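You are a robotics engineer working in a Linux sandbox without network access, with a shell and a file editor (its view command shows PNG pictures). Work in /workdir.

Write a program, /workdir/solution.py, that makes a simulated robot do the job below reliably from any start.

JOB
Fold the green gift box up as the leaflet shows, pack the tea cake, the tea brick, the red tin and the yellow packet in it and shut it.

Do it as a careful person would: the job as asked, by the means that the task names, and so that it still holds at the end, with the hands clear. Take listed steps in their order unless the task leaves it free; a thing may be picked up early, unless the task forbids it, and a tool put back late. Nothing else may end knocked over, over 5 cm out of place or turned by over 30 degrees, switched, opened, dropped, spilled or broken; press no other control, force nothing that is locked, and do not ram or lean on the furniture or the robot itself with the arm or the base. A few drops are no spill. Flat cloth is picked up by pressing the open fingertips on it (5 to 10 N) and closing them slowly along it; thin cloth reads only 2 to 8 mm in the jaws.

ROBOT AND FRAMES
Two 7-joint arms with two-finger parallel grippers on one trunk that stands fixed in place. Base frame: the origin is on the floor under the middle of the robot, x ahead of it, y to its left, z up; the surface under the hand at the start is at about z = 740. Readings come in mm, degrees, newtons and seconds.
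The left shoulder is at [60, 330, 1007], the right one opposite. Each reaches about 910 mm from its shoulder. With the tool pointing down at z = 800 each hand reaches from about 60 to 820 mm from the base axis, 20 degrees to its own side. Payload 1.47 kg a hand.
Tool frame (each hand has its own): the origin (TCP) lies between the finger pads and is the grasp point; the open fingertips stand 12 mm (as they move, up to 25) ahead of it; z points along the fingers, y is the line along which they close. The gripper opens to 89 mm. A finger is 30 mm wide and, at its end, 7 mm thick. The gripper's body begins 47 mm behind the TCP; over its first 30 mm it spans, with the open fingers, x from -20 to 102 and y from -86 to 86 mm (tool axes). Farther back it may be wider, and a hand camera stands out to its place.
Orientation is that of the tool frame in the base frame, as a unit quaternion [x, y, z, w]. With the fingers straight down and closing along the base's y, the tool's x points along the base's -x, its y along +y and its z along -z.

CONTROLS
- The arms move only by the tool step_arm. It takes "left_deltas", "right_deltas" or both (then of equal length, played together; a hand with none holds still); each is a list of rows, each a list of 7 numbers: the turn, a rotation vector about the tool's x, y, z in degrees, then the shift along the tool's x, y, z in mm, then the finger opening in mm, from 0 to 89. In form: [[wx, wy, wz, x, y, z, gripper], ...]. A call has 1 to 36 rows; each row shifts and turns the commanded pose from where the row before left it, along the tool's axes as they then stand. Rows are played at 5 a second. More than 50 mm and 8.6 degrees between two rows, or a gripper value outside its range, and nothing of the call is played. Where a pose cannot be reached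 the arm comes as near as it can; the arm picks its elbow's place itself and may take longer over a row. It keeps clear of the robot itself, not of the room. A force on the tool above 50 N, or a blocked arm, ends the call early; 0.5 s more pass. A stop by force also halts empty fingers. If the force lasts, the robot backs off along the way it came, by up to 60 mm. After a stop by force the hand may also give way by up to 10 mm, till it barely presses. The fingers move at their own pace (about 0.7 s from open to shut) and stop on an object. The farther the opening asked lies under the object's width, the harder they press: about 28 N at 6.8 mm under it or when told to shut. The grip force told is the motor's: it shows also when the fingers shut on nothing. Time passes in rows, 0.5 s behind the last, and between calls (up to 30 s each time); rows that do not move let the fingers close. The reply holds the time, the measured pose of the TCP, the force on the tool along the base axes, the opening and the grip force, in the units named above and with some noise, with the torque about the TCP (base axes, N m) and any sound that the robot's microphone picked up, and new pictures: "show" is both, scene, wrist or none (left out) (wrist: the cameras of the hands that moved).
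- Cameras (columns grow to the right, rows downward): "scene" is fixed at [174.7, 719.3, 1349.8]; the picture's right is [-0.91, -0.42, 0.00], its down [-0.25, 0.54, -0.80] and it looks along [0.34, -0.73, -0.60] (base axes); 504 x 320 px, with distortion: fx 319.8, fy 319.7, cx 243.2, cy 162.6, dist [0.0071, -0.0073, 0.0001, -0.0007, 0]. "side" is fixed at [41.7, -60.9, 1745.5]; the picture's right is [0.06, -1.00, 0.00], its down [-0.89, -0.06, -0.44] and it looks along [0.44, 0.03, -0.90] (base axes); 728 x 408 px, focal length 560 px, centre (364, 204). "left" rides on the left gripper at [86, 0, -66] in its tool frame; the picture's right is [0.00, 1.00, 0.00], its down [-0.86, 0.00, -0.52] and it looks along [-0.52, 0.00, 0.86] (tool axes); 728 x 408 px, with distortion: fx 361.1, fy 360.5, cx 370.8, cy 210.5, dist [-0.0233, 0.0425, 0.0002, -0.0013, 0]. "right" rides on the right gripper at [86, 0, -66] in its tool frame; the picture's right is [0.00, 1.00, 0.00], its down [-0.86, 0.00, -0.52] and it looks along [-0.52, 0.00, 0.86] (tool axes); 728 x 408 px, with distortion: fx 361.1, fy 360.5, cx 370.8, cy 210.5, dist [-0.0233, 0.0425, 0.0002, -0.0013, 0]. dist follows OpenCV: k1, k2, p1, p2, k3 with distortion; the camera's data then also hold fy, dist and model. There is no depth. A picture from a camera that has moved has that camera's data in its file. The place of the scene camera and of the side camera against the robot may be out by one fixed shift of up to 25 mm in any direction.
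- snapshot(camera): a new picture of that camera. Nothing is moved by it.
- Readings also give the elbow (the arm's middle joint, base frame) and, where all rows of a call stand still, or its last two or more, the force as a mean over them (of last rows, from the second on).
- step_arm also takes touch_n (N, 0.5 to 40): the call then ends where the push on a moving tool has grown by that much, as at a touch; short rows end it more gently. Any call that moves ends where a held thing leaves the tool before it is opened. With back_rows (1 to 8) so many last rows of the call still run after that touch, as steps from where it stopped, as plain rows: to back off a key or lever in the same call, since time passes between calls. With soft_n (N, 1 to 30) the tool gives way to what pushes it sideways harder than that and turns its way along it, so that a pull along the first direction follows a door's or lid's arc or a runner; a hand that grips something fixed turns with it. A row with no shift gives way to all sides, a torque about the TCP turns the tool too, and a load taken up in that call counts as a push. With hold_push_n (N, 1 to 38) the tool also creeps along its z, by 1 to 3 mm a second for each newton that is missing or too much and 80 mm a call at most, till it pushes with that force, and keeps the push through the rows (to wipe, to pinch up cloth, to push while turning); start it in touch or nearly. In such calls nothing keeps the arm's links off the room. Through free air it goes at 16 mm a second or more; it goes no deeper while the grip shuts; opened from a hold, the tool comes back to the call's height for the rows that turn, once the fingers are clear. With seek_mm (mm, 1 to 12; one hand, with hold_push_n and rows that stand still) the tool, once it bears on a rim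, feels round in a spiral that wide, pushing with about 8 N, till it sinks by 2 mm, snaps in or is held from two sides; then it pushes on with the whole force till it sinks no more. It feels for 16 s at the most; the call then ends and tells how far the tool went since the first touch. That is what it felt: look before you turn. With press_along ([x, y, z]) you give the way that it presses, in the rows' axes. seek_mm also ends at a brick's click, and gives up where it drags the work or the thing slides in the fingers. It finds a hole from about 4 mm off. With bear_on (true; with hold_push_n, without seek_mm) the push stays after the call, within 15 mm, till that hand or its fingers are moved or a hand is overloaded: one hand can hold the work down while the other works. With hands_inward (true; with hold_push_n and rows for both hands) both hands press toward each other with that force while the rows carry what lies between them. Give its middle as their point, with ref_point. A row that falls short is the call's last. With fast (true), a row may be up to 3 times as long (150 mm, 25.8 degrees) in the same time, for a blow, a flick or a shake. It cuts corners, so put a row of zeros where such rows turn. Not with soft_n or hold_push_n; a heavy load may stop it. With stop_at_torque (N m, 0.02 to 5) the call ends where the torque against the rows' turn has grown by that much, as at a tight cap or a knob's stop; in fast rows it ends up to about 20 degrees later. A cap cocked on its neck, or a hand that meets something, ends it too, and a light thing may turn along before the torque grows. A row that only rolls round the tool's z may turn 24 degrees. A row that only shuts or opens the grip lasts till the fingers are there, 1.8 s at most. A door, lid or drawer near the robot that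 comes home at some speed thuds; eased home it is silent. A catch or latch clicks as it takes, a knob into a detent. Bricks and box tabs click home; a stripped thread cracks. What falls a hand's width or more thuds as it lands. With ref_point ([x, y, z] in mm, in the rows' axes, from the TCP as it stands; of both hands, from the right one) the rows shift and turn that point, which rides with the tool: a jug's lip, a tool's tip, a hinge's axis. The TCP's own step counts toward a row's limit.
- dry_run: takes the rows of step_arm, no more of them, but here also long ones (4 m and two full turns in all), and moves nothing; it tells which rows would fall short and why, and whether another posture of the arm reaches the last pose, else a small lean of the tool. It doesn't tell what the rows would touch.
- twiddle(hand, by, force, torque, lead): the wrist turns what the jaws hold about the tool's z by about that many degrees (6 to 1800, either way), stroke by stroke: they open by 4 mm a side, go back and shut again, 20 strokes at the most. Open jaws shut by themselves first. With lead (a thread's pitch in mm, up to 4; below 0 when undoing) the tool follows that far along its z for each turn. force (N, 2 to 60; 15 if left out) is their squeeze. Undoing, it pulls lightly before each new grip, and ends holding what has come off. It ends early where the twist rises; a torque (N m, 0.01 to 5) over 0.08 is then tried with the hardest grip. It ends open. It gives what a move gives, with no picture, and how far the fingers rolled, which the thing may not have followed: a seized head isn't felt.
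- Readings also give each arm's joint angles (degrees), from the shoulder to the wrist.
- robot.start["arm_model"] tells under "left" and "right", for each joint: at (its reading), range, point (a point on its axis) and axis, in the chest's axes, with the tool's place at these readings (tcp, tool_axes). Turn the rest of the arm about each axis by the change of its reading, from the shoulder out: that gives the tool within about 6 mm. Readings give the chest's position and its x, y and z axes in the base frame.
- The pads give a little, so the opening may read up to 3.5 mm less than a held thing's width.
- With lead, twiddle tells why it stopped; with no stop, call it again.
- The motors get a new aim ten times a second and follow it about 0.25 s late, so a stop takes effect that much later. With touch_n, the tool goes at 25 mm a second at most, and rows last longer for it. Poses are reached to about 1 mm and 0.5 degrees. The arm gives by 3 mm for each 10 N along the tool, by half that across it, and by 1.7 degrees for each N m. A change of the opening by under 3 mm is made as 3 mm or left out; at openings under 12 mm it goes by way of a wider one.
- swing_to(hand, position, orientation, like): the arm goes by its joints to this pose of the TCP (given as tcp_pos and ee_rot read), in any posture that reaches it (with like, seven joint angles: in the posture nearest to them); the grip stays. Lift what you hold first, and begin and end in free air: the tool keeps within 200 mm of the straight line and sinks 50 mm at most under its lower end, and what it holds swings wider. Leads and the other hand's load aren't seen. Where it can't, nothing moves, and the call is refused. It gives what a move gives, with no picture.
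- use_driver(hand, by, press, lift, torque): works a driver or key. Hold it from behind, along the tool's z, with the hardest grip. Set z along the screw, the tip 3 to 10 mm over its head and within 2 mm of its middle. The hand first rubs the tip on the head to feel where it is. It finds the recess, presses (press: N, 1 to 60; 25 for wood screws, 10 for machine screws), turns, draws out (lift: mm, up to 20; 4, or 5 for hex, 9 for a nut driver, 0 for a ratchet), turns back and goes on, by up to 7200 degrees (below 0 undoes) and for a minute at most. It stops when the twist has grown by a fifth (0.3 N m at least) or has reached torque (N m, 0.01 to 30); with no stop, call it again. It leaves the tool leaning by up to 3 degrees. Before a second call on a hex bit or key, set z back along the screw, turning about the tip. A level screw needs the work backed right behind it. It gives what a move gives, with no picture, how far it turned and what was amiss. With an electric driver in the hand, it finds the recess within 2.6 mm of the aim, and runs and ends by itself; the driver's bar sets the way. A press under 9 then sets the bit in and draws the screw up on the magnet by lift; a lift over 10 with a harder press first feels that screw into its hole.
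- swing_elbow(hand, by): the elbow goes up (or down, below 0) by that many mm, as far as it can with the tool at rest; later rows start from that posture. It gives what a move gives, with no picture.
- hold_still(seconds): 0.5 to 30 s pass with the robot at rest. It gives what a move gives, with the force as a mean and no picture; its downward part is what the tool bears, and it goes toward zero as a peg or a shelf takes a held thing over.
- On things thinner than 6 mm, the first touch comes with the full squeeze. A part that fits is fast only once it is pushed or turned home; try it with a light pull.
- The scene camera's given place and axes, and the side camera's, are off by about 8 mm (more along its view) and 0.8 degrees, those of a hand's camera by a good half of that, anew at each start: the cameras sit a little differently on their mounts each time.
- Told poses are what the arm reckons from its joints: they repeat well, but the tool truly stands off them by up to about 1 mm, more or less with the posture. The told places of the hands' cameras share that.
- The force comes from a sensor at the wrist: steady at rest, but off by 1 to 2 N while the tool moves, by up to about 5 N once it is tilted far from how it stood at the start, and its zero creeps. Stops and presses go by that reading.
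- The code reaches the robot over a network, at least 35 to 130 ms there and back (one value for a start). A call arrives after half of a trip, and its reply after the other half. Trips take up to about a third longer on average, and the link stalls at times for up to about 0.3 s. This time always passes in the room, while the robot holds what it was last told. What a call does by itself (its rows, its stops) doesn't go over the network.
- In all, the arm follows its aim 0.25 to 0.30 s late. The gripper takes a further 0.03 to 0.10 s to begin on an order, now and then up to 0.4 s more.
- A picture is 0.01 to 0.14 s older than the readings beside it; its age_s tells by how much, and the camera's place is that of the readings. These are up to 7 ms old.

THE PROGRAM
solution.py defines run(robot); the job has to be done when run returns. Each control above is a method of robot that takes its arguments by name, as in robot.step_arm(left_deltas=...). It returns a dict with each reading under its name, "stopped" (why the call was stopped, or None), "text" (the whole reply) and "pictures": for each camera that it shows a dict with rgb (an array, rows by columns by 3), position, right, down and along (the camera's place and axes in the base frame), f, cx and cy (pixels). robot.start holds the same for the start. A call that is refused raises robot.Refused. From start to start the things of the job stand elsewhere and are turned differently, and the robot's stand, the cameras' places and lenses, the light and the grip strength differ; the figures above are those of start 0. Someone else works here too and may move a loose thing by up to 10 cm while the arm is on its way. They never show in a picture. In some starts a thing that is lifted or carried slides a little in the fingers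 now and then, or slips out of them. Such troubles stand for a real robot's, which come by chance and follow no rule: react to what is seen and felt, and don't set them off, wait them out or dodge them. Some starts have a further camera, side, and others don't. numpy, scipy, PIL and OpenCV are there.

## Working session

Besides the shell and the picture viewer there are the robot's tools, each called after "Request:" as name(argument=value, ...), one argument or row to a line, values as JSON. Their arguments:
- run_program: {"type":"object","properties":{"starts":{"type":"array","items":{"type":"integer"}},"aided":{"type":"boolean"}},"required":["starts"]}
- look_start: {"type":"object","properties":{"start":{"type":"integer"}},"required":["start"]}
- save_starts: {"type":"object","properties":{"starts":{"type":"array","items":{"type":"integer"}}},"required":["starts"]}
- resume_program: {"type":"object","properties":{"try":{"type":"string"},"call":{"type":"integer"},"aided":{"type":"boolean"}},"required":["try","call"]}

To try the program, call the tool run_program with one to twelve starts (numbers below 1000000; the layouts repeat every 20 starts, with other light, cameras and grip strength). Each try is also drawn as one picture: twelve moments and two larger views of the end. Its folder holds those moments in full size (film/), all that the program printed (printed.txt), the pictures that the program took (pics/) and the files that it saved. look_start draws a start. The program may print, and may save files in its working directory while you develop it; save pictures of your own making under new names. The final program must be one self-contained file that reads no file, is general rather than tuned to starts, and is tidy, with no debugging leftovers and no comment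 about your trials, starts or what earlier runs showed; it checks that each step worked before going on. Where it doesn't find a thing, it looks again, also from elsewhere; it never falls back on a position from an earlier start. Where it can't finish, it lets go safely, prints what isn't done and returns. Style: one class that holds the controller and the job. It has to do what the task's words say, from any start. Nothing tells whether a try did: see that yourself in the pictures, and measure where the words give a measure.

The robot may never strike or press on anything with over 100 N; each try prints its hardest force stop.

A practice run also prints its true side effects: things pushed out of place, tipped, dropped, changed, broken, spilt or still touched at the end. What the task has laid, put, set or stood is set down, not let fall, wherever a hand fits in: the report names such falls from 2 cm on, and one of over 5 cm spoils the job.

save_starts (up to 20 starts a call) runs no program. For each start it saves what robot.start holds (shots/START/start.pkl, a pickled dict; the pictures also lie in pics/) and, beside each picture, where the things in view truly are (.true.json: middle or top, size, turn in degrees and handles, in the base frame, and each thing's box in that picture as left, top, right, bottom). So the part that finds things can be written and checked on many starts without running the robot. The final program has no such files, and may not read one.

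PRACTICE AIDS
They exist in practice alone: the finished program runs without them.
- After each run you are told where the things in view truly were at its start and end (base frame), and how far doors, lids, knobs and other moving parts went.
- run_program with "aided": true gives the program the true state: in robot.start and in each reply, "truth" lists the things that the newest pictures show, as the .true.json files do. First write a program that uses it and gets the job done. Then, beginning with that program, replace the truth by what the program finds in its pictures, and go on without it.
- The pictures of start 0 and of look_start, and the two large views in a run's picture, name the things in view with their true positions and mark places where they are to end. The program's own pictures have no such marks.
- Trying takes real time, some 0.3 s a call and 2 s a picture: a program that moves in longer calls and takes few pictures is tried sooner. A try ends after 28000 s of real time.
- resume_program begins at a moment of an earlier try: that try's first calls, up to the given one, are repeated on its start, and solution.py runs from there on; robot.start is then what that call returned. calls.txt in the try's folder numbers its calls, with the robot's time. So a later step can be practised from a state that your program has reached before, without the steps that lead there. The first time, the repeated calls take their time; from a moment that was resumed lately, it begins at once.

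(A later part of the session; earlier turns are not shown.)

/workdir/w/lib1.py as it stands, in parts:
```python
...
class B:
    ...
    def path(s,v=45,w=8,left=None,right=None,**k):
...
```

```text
truly, at the start (base frame, mm): green gift box middle [572.0, 29.0, 741.0], turned -159.0 degrees; tea cake middle [548.0, 357.0, 750.0], turned -162.0 degrees; green gift box inside top [573.0, 27.0, 743.0], turned -159.0 degrees; tea brick middle [498.0, -319.0, 749.0], turned 55.0 degrees; red tin middle [685.0, 464.0, 750.0], turned 6.0 degrees; yellow packet middle [401.0, -286.0, 750.0], turned -41.0 degrees; green gift box right back ear middle [507.0, -109.0, 741.0], turned to 0.0 degrees (shut 90.0, open 0.0); green gift box right lid wing middle [554.0, -202.0, 741.0], turned to 0.0 degrees (shut 90.0, open 0.0); green gift box right side middle [469.0, -11.0, 741.0], turned to 0.0 degrees (shut 90.0, open 0.0); green gift box back wall middle [610.0, -70.0, 741.0], turned to -0.0 degrees (shut 90.0, open 0.0); green gift box lid middle [646.0, -163.0, 741.0], turned to 0.0 degrees (shut 90.0, open 0.0); green gift box right front ear middle [431.0, 89.0, 741.0], turned to -0.0 degrees (shut 90.0, open 0.0); green gift box inner wall middle [515.0, 177.0, 741.0], turned to 0.0 degrees (shut 90.0, open 0.0); green gift box wall top middle [525.0, 152.0, 741.0], turned to -0.0 degrees (shut 90.0, open 0.0); green gift box lid flap middle [681.0, -252.0, 741.0], turned to 0.0 degrees (shut 90.0, open 0.0); green gift box front wall middle [534.0, 127.0, 741.0], turned to -0.0 degrees (shut 90.0, open 0.0)
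truly, at the end (base frame, mm): green gift box middle [508.0, 76.0, 741.0], turned -166.0 degrees; tea cake middle [535.0, 116.0, 753.0], turned -148.0 degrees; green gift box inside top [509.0, 74.0, 743.0], turned -166.0 degrees; tea brick middle [466.0, 96.0, 752.0], turned -76.0 degrees; red tin middle [550.0, 49.0, 753.0], turned 20.0 degrees; yellow packet middle [483.0, 30.0, 753.0], turned -76.0 degrees; green gift box wall top middle [490.0, 152.0, 789.0], turned to 89.0 degrees (shut 90.0, open 0.0); green gift box front wall middle [489.0, 155.0, 765.0], turned to 89.4 degrees (shut 90.0, open 0.0); green gift box inner wall middle [491.0, 148.0, 765.0], turned to 90.1 degrees (shut 90.0, open 0.0); green gift box right front ear middle [434.0, 138.0, 765.0], turned to 89.6 degrees (shut 90.0, open 0.0); green gift box left front ear middle [546.0, 165.0, 765.0], turned to 89.6 degrees (shut 90.0, open 0.0); green gift box lid flap middle [492.0, 145.0, 763.0], turned to 88.3 degrees (shut 90.0, open 0.0); green gift box lid middle [509.0, 71.0, 785.0], turned to 92.0 degrees (shut 90.0, open 0.0); green gift box right lid wing middle [428.0, 54.0, 767.0], turned to 87.7 degrees (shut 90.0, open 0.0); green gift box right side middle [424.0, 55.0, 765.0], turned to 89.6 degrees (shut 90.0, open 0.0); green gift box left lid wing middle [589.0, 93.0, 767.0], turned to 87.7 degrees (shut 90.0, open 0.0)
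truly, parts that move: green gift box right back ear turns from 90 (shut) to 0 (open) degrees: 0 at the start, -54.1 to 159 on the way, 92.7 at the end; green gift box right lid wing turns from 90 (shut) to 0 (open) degrees: 0 at the start, 0 to 147.4 on the way, 87.7 at the end; green gift box right side turns from 90 (shut) to 0 (open) degrees: 0 at the start, 0 to 153.3 on the way, 89.6 at the end; green gift box back wall turns from 90 (shut) to 0 (open) degrees: -0 at the start, -0.4 to 90.5 on the way, 90.5 at the end; green gift box lid turns from 90 (shut) to 0 (open) degrees: 0 at the start, -0.7 to 92 on the way, 92 at the end; green gift box right front ear turns from 90 (shut) to 0 (open) degrees: -0 at the start, -54.2 to 155.8 on the way, 89.6 at the end; green gift box inner wall turns from 90 (shut) to 0 (open) degrees: 0 at the start, -0.1 to 102.5 on the way, 90.1 at the end; green gift box wall top turns from 90 (shut) to 0 (open) degrees: -0 at the start, -0.1 to 97.4 on the way, 89 at the end
The box is folded, packed and shut.

start 218: the program ran to its end; ended at 1388 s after 571 calls; force stops 0; side effects: none; picture: runs/084_start218/film.png
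truly, at the start (base frame, mm): green gift box middle [455.0, 59.0, 741.0], turned -149.0 degrees; tea cake middle [747.0, 229.0, 750.0], turned -170.0 degrees; green gift box inside top [456.0, 58.0, 743.0], turned -149.0 degrees; tea brick middle [559.0, -300.0, 749.0], turned -109.0 degrees; red tin middle [619.0, 279.0, 750.0], turned -66.0 degrees; yellow packet middle [652.0, -260.0, 750.0], turned 59.0 degrees; green gift box lid flap middle [612.0, -198.0, 741.0], turned to 0.0 degrees (shut 90.0, open 0.0); green gift box lid middle [562.0, -116.0, 741.0], turned to 0.0 degrees (shut 90.0, open 0.0); green gift box right lid wing middle [479.0, -171.0, 741.0], turned to 0.0 degrees (shut 90.0, open 0.0); green gift box left lid wing middle [649.0, -66.0, 741.0], turned to 0.0 degrees (shut 90.0, open 0.0); green gift box left front ear middle [493.0, 208.0, 741.0], turned to -0.0 degrees (shut 90.0, open 0.0); green gift box inner wall middle [372.0, 194.0, 741.0], turned to 0.0 degrees (shut 90.0, open 0.0); gift box leaflet middle [859.0, -140.0, 873.0], turned -86.0 degrees; green gift box wall top middle [386.0, 172.0, 741.0], turned to -0.0 degrees (shut 90.0, open 0.0); green gift box front wall middle [400.0, 149.0, 741.0], turned to -0.0 degrees (shut 90.0, open 0.0); green gift box back wall middle [510.0, -31.0, 741.0], turned to -0.0 degrees (shut 90.0, open 0.0)
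truly, at the end (base frame, mm): green gift box middle [476.0, 64.0, 741.0], turned -152.0 degrees; tea cake middle [492.0, 110.0, 753.0], turned -7.0 degrees; green gift box inside top [476.0, 62.0, 743.0], turned -152.0 degrees; tea brick middle [428.0, 72.0, 752.0], turned -62.0 degrees; red tin middle [524.0, 51.0, 753.0], turned -82.0 degrees; yellow packet middle [461.0, 13.0, 753.0], turned 28.0 degrees; green gift box wall top middle [438.0, 133.0, 789.0], turned to 88.3 degrees (shut 90.0, open 0.0); green gift box left front ear middle [489.0, 160.0, 765.0], turned to 89.6 degrees (shut 90.0, open 0.0); green gift box front wall middle [437.0, 136.0, 765.0], turned to 89.4 degrees (shut 90.0, open 0.0); green gift box inner wall middle [440.0, 130.0, 766.0], turned to 90.8 degrees (shut 90.0, open 0.0); green gift box lid flap middle [442.0, 127.0, 763.0], turned to 88.5 degrees (shut 90.0, open 0.0); green gift box right front ear middle [388.0, 106.0, 765.0], turned to 89.6 degrees (shut 90.0, open 0.0); green gift box left side middle [552.0, 105.0, 765.0], turned to 89.6 degrees (shut 90.0, open 0.0); green gift box left lid wing middle [549.0, 101.0, 767.0], turned to 87.7 degrees (shut 90.0, open 0.0); green gift box lid middle [478.0, 60.0, 785.0], turned to 91.9 degrees (shut 90.0, open 0.0); green gift box right back ear middle [457.0, -29.0, 765.0], turned to 101.3 degrees (shut 90.0, open 0.0)
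truly, parts that move: green gift box lid flap turns from 90 (shut) to 0 (open) degrees: 0 at the start, 0 to 143.7 on the way, 88.5 at the end; green gift box lid turns from 90 (shut) to 0 (open) degrees: 0 at the start, -1 to 91.9 on the way, 91.9 at the end; green gift box right lid wing turns from 90 (shut) to 0 (open) degrees: 0 at the start, 0 to 143.6 on the way, 87.8 at the end; green gift box left lid wing turns from 90 (shut) to 0 (open) degrees: 0 at the start, 0 to 145.9 on the way, 87.7 at the end; green gift box left front ear turns from 90 (shut) to 0 (open) degrees: -0 at the start, -44.7 to 151.2 on the way, 89.6 at the end; green gift box inner wall turns from 90 (shut) to 0 (open) degrees: 0 at the start, 0 to 106 on the way, 90.8 at the end; green gift box wall top turns from 90 (shut) to 0 (open) degrees: -0 at the start, -0 to 97.8 on the way, 88.3 at the end; green gift box front wall turns from 90 (shut) to 0 (open) degrees: -0 at the start, -0.2 to 90.6 on the way, 89.4 at the end
Trouble while trying to make room: the yellow packet is not between the fingers.
Trouble while trying to turn the back ears in: the fingers come down on the left back ear.
The box is folded, packed and shut.

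start 225: the program ran to its end; ended at 1226 s after 510 calls; force stops 0; side effects: none; picture: runs/084_start225/film.png
truly, at the start (base frame, mm): green gift box middle [578.0, 104.0, 741.0], turned 174.0 degrees; tea cake middle [712.0, 323.0, 750.0], turned 124.0 degrees; green gift box inside top [578.0, 103.0, 743.0], turned 174.0 degrees; tea brick middle [567.0, -281.0, 749.0], turned -18.0 degrees; red tin middle [539.0, 417.0, 750.0], turned 171.0 degrees; yellow packet middle [513.0, -400.0, 750.0], turned -26.0 degrees; green gift box right lid wing middle [456.0, -92.0, 741.0], turned to 0.0 degrees (shut 90.0, open 0.0); green gift box lid middle [555.0, -100.0, 741.0], turned to 0.0 degrees (shut 90.0, open 0.0); green gift box lid flap middle [545.0, -195.0, 741.0], turned to 0.0 degrees (shut 90.0, open 0.0); green gift box right back ear middle [457.0, 12.0, 741.0], turned to 0.0 degrees (shut 90.0, open 0.0); green gift box back wall middle [566.0, 0.0, 741.0], turned to -0.0 degrees (shut 90.0, open 0.0); green gift box left lid wing middle [655.0, -114.0, 741.0], turned to 0.0 degrees (shut 90.0, open 0.0); green gift box right front ear middle [480.0, 223.0, 741.0], turned to -0.0 degrees (shut 90.0, open 0.0); green gift box right side middle [468.0, 116.0, 741.0], turned to 0.0 degrees (shut 90.0, open 0.0); green gift box left back ear middle [676.0, -12.0, 741.0], turned to 0.0 degrees (shut 90.0, open 0.0); green gift box front wall middle [589.0, 209.0, 741.0], turned to -0.0 degrees (shut 90.0, open 0.0)
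truly, at the end (base frame, mm): green gift box middle [547.0, 95.0, 741.0], turned 178.0 degrees; tea cake middle [585.0, 127.0, 753.0], turned 123.0 degrees; green gift box inside top [547.0, 93.0, 743.0], turned 178.0 degrees; tea brick middle [511.0, 130.0, 752.0], turned 89.0 degrees; red tin middle [583.0, 58.0, 753.0], turned 169.0 degrees; yellow packet middle [510.0, 60.0, 753.0], turned -2.0 degrees; green gift box right front ear middle [491.0, 175.0, 765.0], turned to 89.6 degrees (shut 90.0, open 0.0); green gift box wall top middle [549.0, 173.0, 789.0], turned to 88.7 degrees (shut 90.0, open 0.0); green gift box front wall middle [549.0, 177.0, 765.0], turned to 89.4 degrees (shut 90.0, open 0.0); green gift box inner wall middle [549.0, 170.0, 766.0], turned to 90.4 degrees (shut 90.0, open 0.0); green gift box lid flap middle [549.0, 166.0, 763.0], turned to 88.3 degrees (shut 90.0, open 0.0); green gift box left front ear middle [606.0, 172.0, 765.0], turned to 89.6 degrees (shut 90.0, open 0.0); green gift box right side middle [460.0, 97.0, 765.0], turned to 89.6 degrees (shut 90.0, open 0.0); green gift box right lid wing middle [464.0, 95.0, 767.0], turned to 87.7 degrees (shut 90.0, open 0.0); green gift box lid middle [547.0, 90.0, 785.0], turned to 92.0 degrees (shut 90.0, open 0.0); green gift box left lid wing middle [629.0, 90.0, 767.0], turned to 87.7 degrees (shut 90.0, open 0.0)
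truly, parts that move: green gift box right lid wing turns from 90 (shut) to 0 (open) degrees: 0 at the start, 0 to 145.1 on the way, 87.7 at the end; green gift box lid turns from 90 (shut) to 0 (open) degrees: 0 at the start, -0.9 to 92 on the way, 92 at the end; green gift box lid flap turns from 90 (shut) to 0 (open) degrees: 0 at the start, 0 to 143.4 on the way, 88.3 at the end; green gift box right back ear turns from 90 (shut) to 0 (open) degrees: 0 at the start, -55.1 to 158.5 on the way, 92.7 at the end; green gift box back wall turns from 90 (shut) to 0 (open) degrees: -0 at the start, -0.7 to 90.6 on the way, 90.5 at the end; green gift box left lid wing turns from 90 (shut) to 0 (open) degrees: 0 at the start, 0 to 146.9 on the way, 87.7 at the end; green gift box right front ear turns from 90 (shut) to 0 (open) degrees: -0 at the start, -55.1 to 150.8 on the way, 89.6 at the end; green gift box right side turns from 90 (shut) to 0 (open) degrees: 0 at the start, 0 to 153.6 on the way, 89.6 at the end
The box is folded, packed and shut.

start 227: the program ran to its end; ended at 1287 s after 516 calls; force stops 1, the hardest at 50 N; side effects: none; picture: runs/084_start227/film.png
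truly, at the start (base frame, mm): green gift box middle [527.0, 160.0, 741.0], turned 169.0 degrees; tea cake middle [485.0, 462.0, 750.0], turned -17.0 degrees; green gift box inside top [526.0, 159.0, 743.0], turned 169.0 degrees; tea brick middle [686.0, -163.0, 749.0], turned 86.0 degrees; red tin middle [594.0, 413.0, 750.0], turned 107.0 degrees; yellow packet middle [327.0, -131.0, 750.0], turned 113.0 degrees; green gift box lid middle [487.0, -41.0, 741.0], turned to 0.0 degrees (shut 90.0, open 0.0); green gift box lid flap middle [468.0, -135.0, 741.0], turned to 0.0 degrees (shut 90.0, open 0.0); green gift box right lid wing middle [388.0, -25.0, 741.0], turned to 0.0 degrees (shut 90.0, open 0.0); green gift box left lid wing middle [584.0, -64.0, 741.0], turned to 0.0 degrees (shut 90.0, open 0.0); green gift box back wall middle [506.0, 57.0, 741.0], turned to -0.0 degrees (shut 90.0, open 0.0); green gift box right back ear middle [398.0, 79.0, 741.0], turned to 0.0 degrees (shut 90.0, open 0.0); green gift box left back ear middle [614.0, 36.0, 741.0], turned to 0.0 degrees (shut 90.0, open 0.0); green gift box inner wall middle [557.0, 316.0, 741.0], turned to 0.0 degrees (shut 90.0, open 0.0); green gift box wall top middle [552.0, 290.0, 741.0], turned to -0.0 degrees (shut 90.0, open 0.0); green gift box right front ear middle [440.0, 287.0, 741.0], turned to -0.0 degrees (shut 90.0, open 0.0)
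truly, at the end (base frame, mm): green gift box middle [543.0, 155.0, 741.0], turned 169.0 degrees; tea cake middle [585.0, 179.0, 753.0], turned 16.0 degrees; green gift box inside top [543.0, 154.0, 743.0], turned 169.0 degrees; tea brick middle [513.0, 196.0, 752.0], turned 78.0 degrees; red tin middle [571.0, 113.0, 753.0], turned 95.0 degrees; yellow packet middle [498.0, 128.0, 753.0], turned 169.0 degrees; green gift box right front ear middle [502.0, 243.0, 765.0], turned to 89.6 degrees (shut 90.0, open 0.0); green gift box wall top middle [558.0, 232.0, 789.0], turned to 89.0 degrees (shut 90.0, open 0.0); green gift box front wall middle [559.0, 236.0, 765.0], turned to 89.4 degrees (shut 90.0, open 0.0); green gift box inner wall middle [558.0, 229.0, 765.0], turned to 90.2 degrees (shut 90.0, open 0.0); green gift box lid flap middle [557.0, 225.0, 763.0], turned to 88.3 degrees (shut 90.0, open 0.0); green gift box right side middle [458.0, 172.0, 765.0], turned to 89.6 degrees (shut 90.0, open 0.0); green gift box right lid wing middle [461.0, 169.0, 767.0], turned to 87.7 degrees (shut 90.0, open 0.0); green gift box lid middle [542.0, 151.0, 785.0], turned to 92.0 degrees (shut 90.0, open 0.0); green gift box left front ear middle [615.0, 221.0, 765.0], turned to 89.6 degrees (shut 90.0, open 0.0); green gift box right back ear middle [469.0, 92.0, 765.0], turned to 93.0 degrees (shut 90.0, open 0.0)
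truly, parts that move: green gift box lid turns from 90 (shut) to 0 (open) degrees: 0 at the start, -0.8 to 92 on the way, 92 at the end; green gift box lid flap turns from 90 (shut) to 0 (open) degrees: 0 at the start, 0 to 140.5 on the way, 88.3 at the end; green gift box right lid wing turns from 90 (shut) to 0 (open) degrees: 0 at the start, 0 to 145.7 on the way, 87.7 at the end; green gift box left lid wing turns from 90 (shut) to 0 (open) degrees: 0 at the start, 0 to 145.9 on the way, 87.7 at the end; green gift box back wall turns from 90 (shut) to 0 (open) degrees: -0 at the start, -0.8 to 90.5 on the way, 90.5 at the end; green gift box right back ear turns from 90 (shut) to 0 (open) degrees: 0 at the start, -56.5 to 158.9 on the way, 93 at the end; green gift box left back ear turns from 90 (shut) to 0 (open) degrees: 0 at the start, -38.4 to 153.2 on the way, 90 at the end; green gift box inner wall turns from 90 (shut) to 0 (open) degrees: 0 at the start, 0 to 107.3 on the way, 90.2 at the end
Trouble while trying to raise the right side: a hand met too much resistance.
The box is folded, packed and shut.
```

View /workdir/runs/084_start208/film.png

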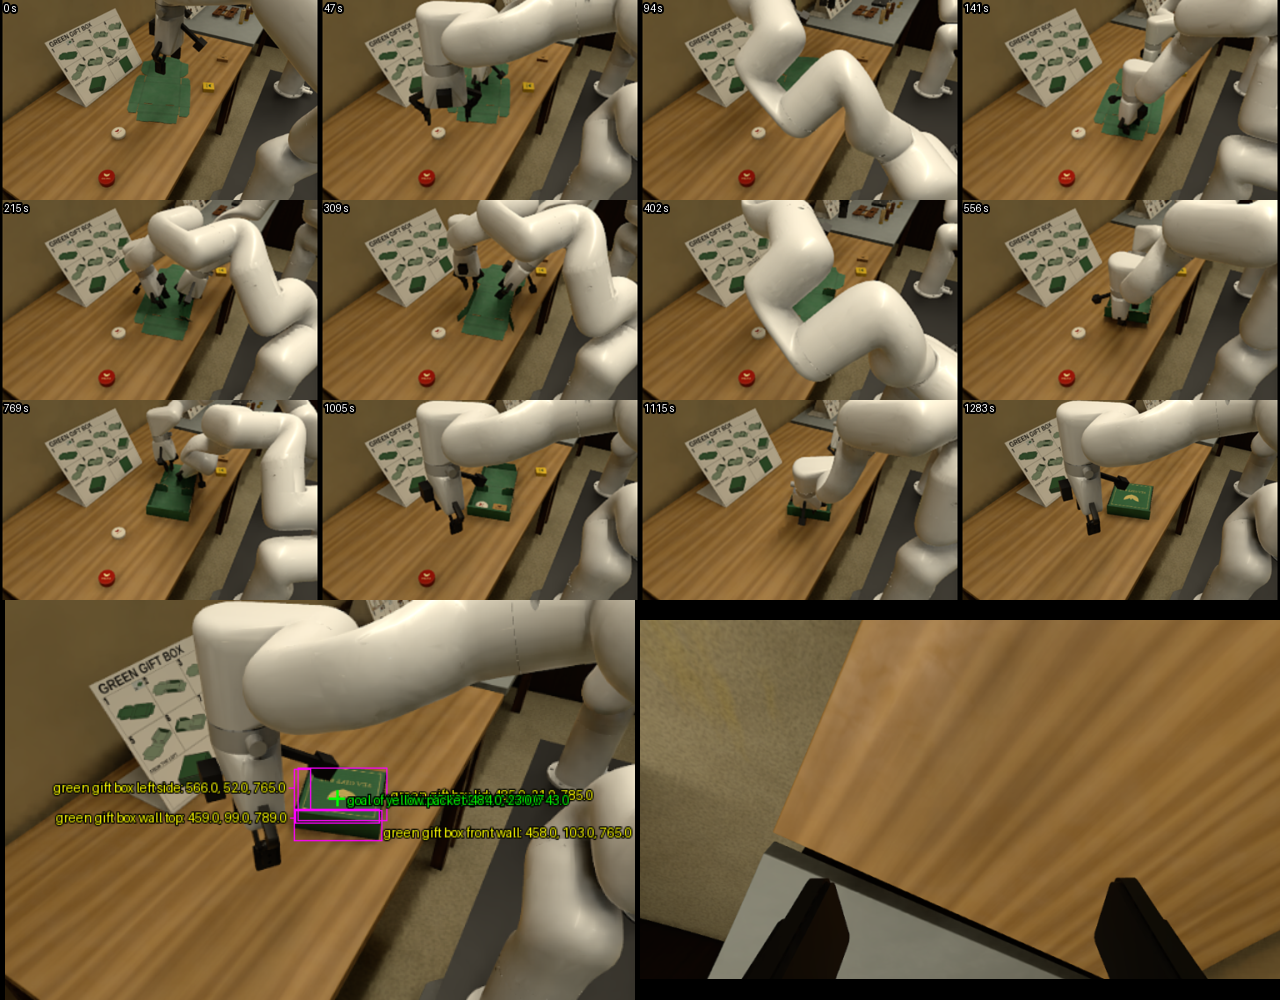

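View /workdir/runs/084_start213/film.png

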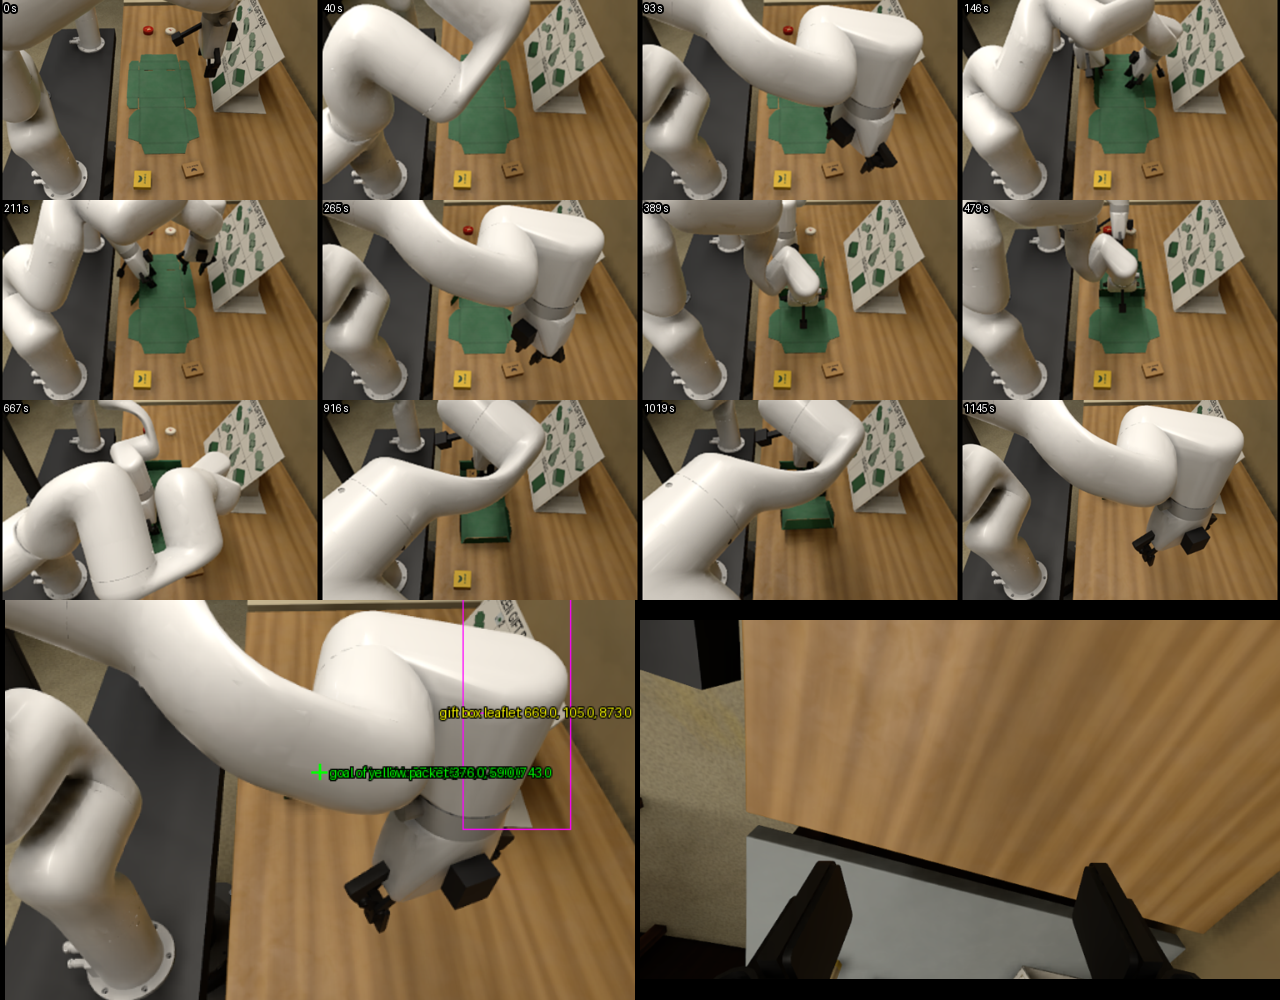

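```bash
cd /workdir; cp -r src bak/src_084; cp solution.py bak/solution_084.py; ls runs/084_start208 runs/084_start208/film; ls runs/084_start208/pics | tail -12; ls runs/084_start208/pics | wc -l
```

```text
runs/084_start208:
calls.txt
film
film.png
pics
printed.txt
solution.py

runs/084_start208/film:
00_0s.png
01_47s.png
02_94s.png
03_141s.png
04_215s.png
05_309s.png
06_402s.png
07_556s.png
08_769s.png
09_1005s.png
10_1115s.png
11_1283s.png
563_left.json
563_left.png
564_right.json
564_right.png
567_left.json
567_left.png
573_right.json
573_right.png
589_left.json
589_left.png
590_right.json
590_right.png
156
```

```bash
cd /workdir; for s in 208 213; do ls runs/084_start$s/pics/*.png | tail -14 | xargs -n1 basename | tr '\n' ' '; echo; done; cat src/50_shut.py src/60_job.py
```

```text
516_left.png 517_right.png 520_left.png 527_right.png 539_left.png 540_right.png 543_left.png 549_right.png 563_left.png 564_right.png 567_left.png 573_right.png 589_left.png 590_right.png 
447_left.png 448_right.png 451_left.png 457_right.png 469_left.png 470_right.png 474_left.png 480_right.png 491_left.png 492_right.png 495_left.png 502_right.png 519_left.png 520_right.png 

    # ---- shutting

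    @staticmethod
    def on_lid(back, lid, along, off=0.0):
        """A point so far along the lid and so far off its inner side, with the back wall and the lid at these angles from the table."""
        return (np.array([0, 81.6, 1.5]) + 47 * np.array([0, cosd(back), sind(back)])
                + along * np.array([0, cosd(lid), sind(lid)]) + off * np.array([0, -sind(lid), cosd(lid)]))

    @staticmethod
    def shoehorn(lean, offset=0.0):
        """Fingertips on the front wall's top, leaning outward, with their narrow sides just inside the wall."""
        axes = aim(sind(lean) * Y - cosd(lean) * Z, -Y)
        return Pose(np.array([0, -84.5, WALL]) + offset, axes, 36)

    def behind_lid(self, back, lid, radius, lean=30, clear=0.0):
        """Fingers, leaning back, whose narrow sides or tips touch the lid's outer face so far from its hinge."""
        axes, outward = aim(-sind(lean) * Y - cosd(lean) * Z, Y), sind(lid) * Y - cosd(lid) * Z
        if lid + lean < 90:
            return Pose(self.on_lid(back, lid, LID + 1.5, -1.5) + (LID - radius) * axes[:, 2] + (15 + clear) * axes[:, 0], axes, 36)
        return Pose(self.on_lid(back, lid, radius, -1.5) + (15 * abs(outward @ axes[:, 0]) + clear) * outward, axes, 36)

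    def wing_way(self, side):
        """Way points to take a wing by its faces and raise the lid and the back wall by it."""
        def pinch(angle, gap=0, out=0):
            along = sind(angle - 32) * Y - cosd(angle - 32) * Z
            return Pose(self.on_lid(angle, angle, 85, 18) + side * 83 * X - out * along, aim(along, -Y), gap)

        return [pinch(0, 30, 55), pinch(0, 30), *(pinch(angle) for angle in (0, 12, 24, 36, 48, 60, 45, 30)), pinch(30, 30), pinch(30, 30, 55)]

    def hold_front(self, ways):
        """One hand presses on the front wall's top while the other goes to one of some ways; gives that hand and its way."""
        (holder, worker), (_, way) = self.best_pair([([(None, [self.shoehorn(22, 70 * Z), self.shoehorn(22)])], [(way, way) for way in ways])])
        return self.take_places(holder, worker, self.shoehorn(22), 4 * Y - 20 * Z), way

    def lid_slope(self):
        return self.folds["back"] + self.folds["lid"]

    def lift_lid(self):
        """Bends the back wall up so far that the lid stays off the table."""
        names = ['back', 'lid', 'tuck'] #D
        hand, way = self.hold_front([self.wing_way(side) for side in (1, -1)])
        self.move(hand, [way[1]] * 2 + [way[2]] * 4, step=25)
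        self.rep('pinch', [hand, OTHER[hand]], names) #D
        self.move(hand, way[3:8], step=20, carrying=True)
        self.rep('lift', [hand, OTHER[hand]], names) #D
        self.state = self.robot.hold_still(seconds=4)
        self.move(hand, way[8:], step=25)
        self.let_go(OTHER[hand])
        self.expect({"back": 20})

    def spread_sides(self):
        """Pushes both sides out as far as they go, so that the lid's wings will pass between them."""
        hand, way = self.hold_front([[Pose(np.array([side * x, y, z]), aim(-Z, -X), 0) for side in (1, -1)
                                      for x, z in ((58, 95), (58, 36), (68, 36), *[(77, 36)] * 3, (58, 36))] for y in (35, 15, 55)])
        self.move(hand, way[:7] + way[8:], step=12)
        self.rep('spread', [hand], ['right side', 'left side']) #D
        self.let_go(hand)
        self.let_go(OTHER[hand])

    def swinging_way(self):
        """Way points to get behind the lid and to swing it over till the tuck flap is near the front wall.

        The back wall has to stand before the wings come down. A lid that was bent before is therefore pushed next to its hinge.
        """
        back, slope = self.folds["back"], self.lid_slope()
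        if slope < 85:
            radius = np.interp(slope, [25, 59, 100], [125, 130, 105])
            steps = [(38, 42, 130), (50, 59, 130), (65, 80, 120), (80, 100, 108), (90, 115, 100), (90, 130, 100), (90, 143, 101)]
            steps = [step for step in steps if step[1] > slope + 5]
        else:
            radius, bend = 15, min(self.folds["lid"], 55)
            steps = [(max(back, 75), max(back, 75) + bend, 15), (92, 92 + bend, 15), (91, 151, 30)]
        outside = self.behind_lid(back, slope, radius, clear=24)
        return [outside._replace(tip=outside.tip + 70 * Z + 30 * Y), outside,
                *(self.behind_lid(*step) for step in [(back, slope, radius), *steps, (90, 155, 102)])]

    def shut(self):
        """Swings the lid over; the other hand holds the box by its front wall and guides the tuck flap in behind it."""
        names = ['back', 'lid', 'tuck'] #D
        if self.lid_slope() < 75:
            self.spread_sides()
            self.look(["back", "lid"])
        hand, way = self.hold_front([self.swinging_way()])
        other, press = OTHER[hand], self.pose(OTHER[hand]).tip - self.shoehorn(22).tip
        self.move(hand, way[1:2], step=30)
        self.move(hand, way[2:-3], step=15)
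        if not self.move(hand, way[-3:], step=5, touch_n=12):
            self.rep('caught', [hand], names + ['right wing', 'left wing', 'right side', 'left side']) #D
            raise Failure("the lid's wings catch on the sides")
        self.rep('push', [hand], names) #D
        tucking = ((157, 12), (160, 4), (164, 0), (168, 0), (172, 6))
        self.move_both({hand: [self.behind_lid(90, lid, 103) for lid, _ in tucking],
                        other: [self.shoehorn(lean, press) for _, lean in tucking]}, step=2, swing=2)
        self.rep('tuck', [hand, other], names) #D
        if self.force(hand)[2] > 10:
            raise Failure("the tuck flap catches on the front wall")
        self.move(other, [self.shoehorn(14, press), self.shoehorn(17, 3 * Z), self.shoehorn(22, 20 * Z - 20 * Y)._replace(gap=40)], step=10)
        self.move(hand, [self.behind_lid(90, lid, 103) for lid in (176, 180, 185)], step=3)
        self.rep('press', [hand], names) #D
        self.state = self.robot.hold_still(seconds=10)
        self.shift(hand, 40 * Z, step=5)
        self.rep('free', [hand], names + ['right wing', 'left wing', 'right side', 'left side']) #D
        self.expect({"back": 90, "lid": 90, "tuck": 88, "right wing": 88, "left wing": 88})

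    # ---- the job

    def folded(self, *creases):
        return all(self.folds[name] >= LEAST_FOLD[name] for name in creases)

    def steps(self):
        """The steps of the job, in the leaflet's order."""
        def fold(goal, action, done, doubtful):
            def with_room():
                self.insist(Step("make room", self.make_room, self.has_room, []))
                action()

            return Step(goal, with_room, done, doubtful)

        def flap(flap):
            return fold(f"raise the {flap.name}", partial(self.raise_flap, flap), partial(self.folded, flap.name),
                        [[name] for name, (parent, _) in PANELS.items() if flap.name in (name, parent)])

        def ears(end, where):
            names = [f"{side} {where} ear" for side in ("right", "left")]
            return fold(f"turn the {where} ears in", partial(self.fold_ears, end), partial(self.folded, *names),
                        [[name] for name in ("right side", "left side", *names)])

        front = fold("lock the front wall", self.fold_front, lambda: self.locked and self.folded("front"),
                     [["front", "top", "inner"], ["right side"], ["left side"]])
        packing = [Step(f"pack the {tea.name}", partial(self.pack, tea), partial(self.packed, tea), []) for tea in TEAS]
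        # What later work may have disturbed comes up once more before the lid hides it.
        return [*map(flap, SIDES), ears(1, "back"), ears(-1, "front"), front, *map(flap, (*WINGS, TUCK)), ears(1, "back"), *packing, *packing,
                Step("lift the lid", self.lift_lid, lambda: self.lid_slope() > 11, [["back", "lid"]]),
                Step("shut the lid", self.shut, lambda: self.lid_slope() > 177.5 and self.folded("back"), [["back", "lid"]])]

    def insist(self, step):
        """Does a step and looks at what came of it, till the pictures show that it is done."""
        failed = []
        for _ in range(6):
            if step.done():
                return
            self.followed, self.failed = [], failed
            log("==", step.goal, "t=%.0f" % self.state["time_s"], "cpu=%.0f" % time.process_time()) #D
            try:
                step.action()
                self.alarms = 0
            except (Failure, self.robot.Refused) as trouble:
                print(f"Trouble while trying to {step.goal}: {trouble}.")
                self.back_off()
            failed, self.failed = failed + self.followed, []
            self.look(*step.doubtful)
        if not step.done():
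            raise Failure(f"could not {step.goal}")

    def back_off(self):
        """Takes both hands off the work, the one that holds it down last."""
        for hand in sorted(HANDS, key=lambda hand: hand == self.holder):
            if self.pose(hand, aimed=False).tip[2] < 150:
                with suppress(Failure):
                    self.let_go(hand, 4 if hand == self.holder else 16)

    def work(self):
        steps = self.steps()
        try:
            self.survey()
            while steps:
                self.insist(steps[0])
                del steps[0]
            print("The box is folded, packed and shut.")
        except (Failure, self.robot.Refused) as trouble:
            print(f"Giving up: {trouble}. Not done: {'; '.join(dict.fromkeys(step.goal for step in steps))}.")
            self.back_off()
        for hand in HANDS:
            with suppress(Failure):
                self.park(hand)
```

```bash
cd /workdir; cat > w/sheet84.py <<'E'
import sys,glob,os
from PIL import Image, ImageDraw
run=sys.argv[1]; idx=[int(a) for a in sys.argv[2].split(',')]; out=sys.argv[3]
ds=sorted(glob.glob(f'/workdir/runs/{run}_start*'))
W,H=364,204
n=len(idx); cols=4 if n<=2 else n
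cells=[]
for d in ds:
    ps=sorted(p for p in glob.glob(d+'/pics/*.png') if 'left' in p or 'right' in p)
    for i in idx:
        im=Image.open(ps[i]).convert('RGB').resize((W,H))
        ImageDraw.Draw(im).text((3,3),d.split('start')[1]+' '+os.path.basename(ps[i]),fill=(255,255,0))
        cells.append(im)
rows=(len(cells)+cols-1)//cols
S=Image.new('RGB',(cols*W,rows*H))
for k,c in enumerate(cells): S.paste(c,((k%cols)*W,(k//cols)*H))
S.save(out)
E
python3 w/sheet84.py 084 -6,-2 w/sheet84.png
```

```text
(no output)
```

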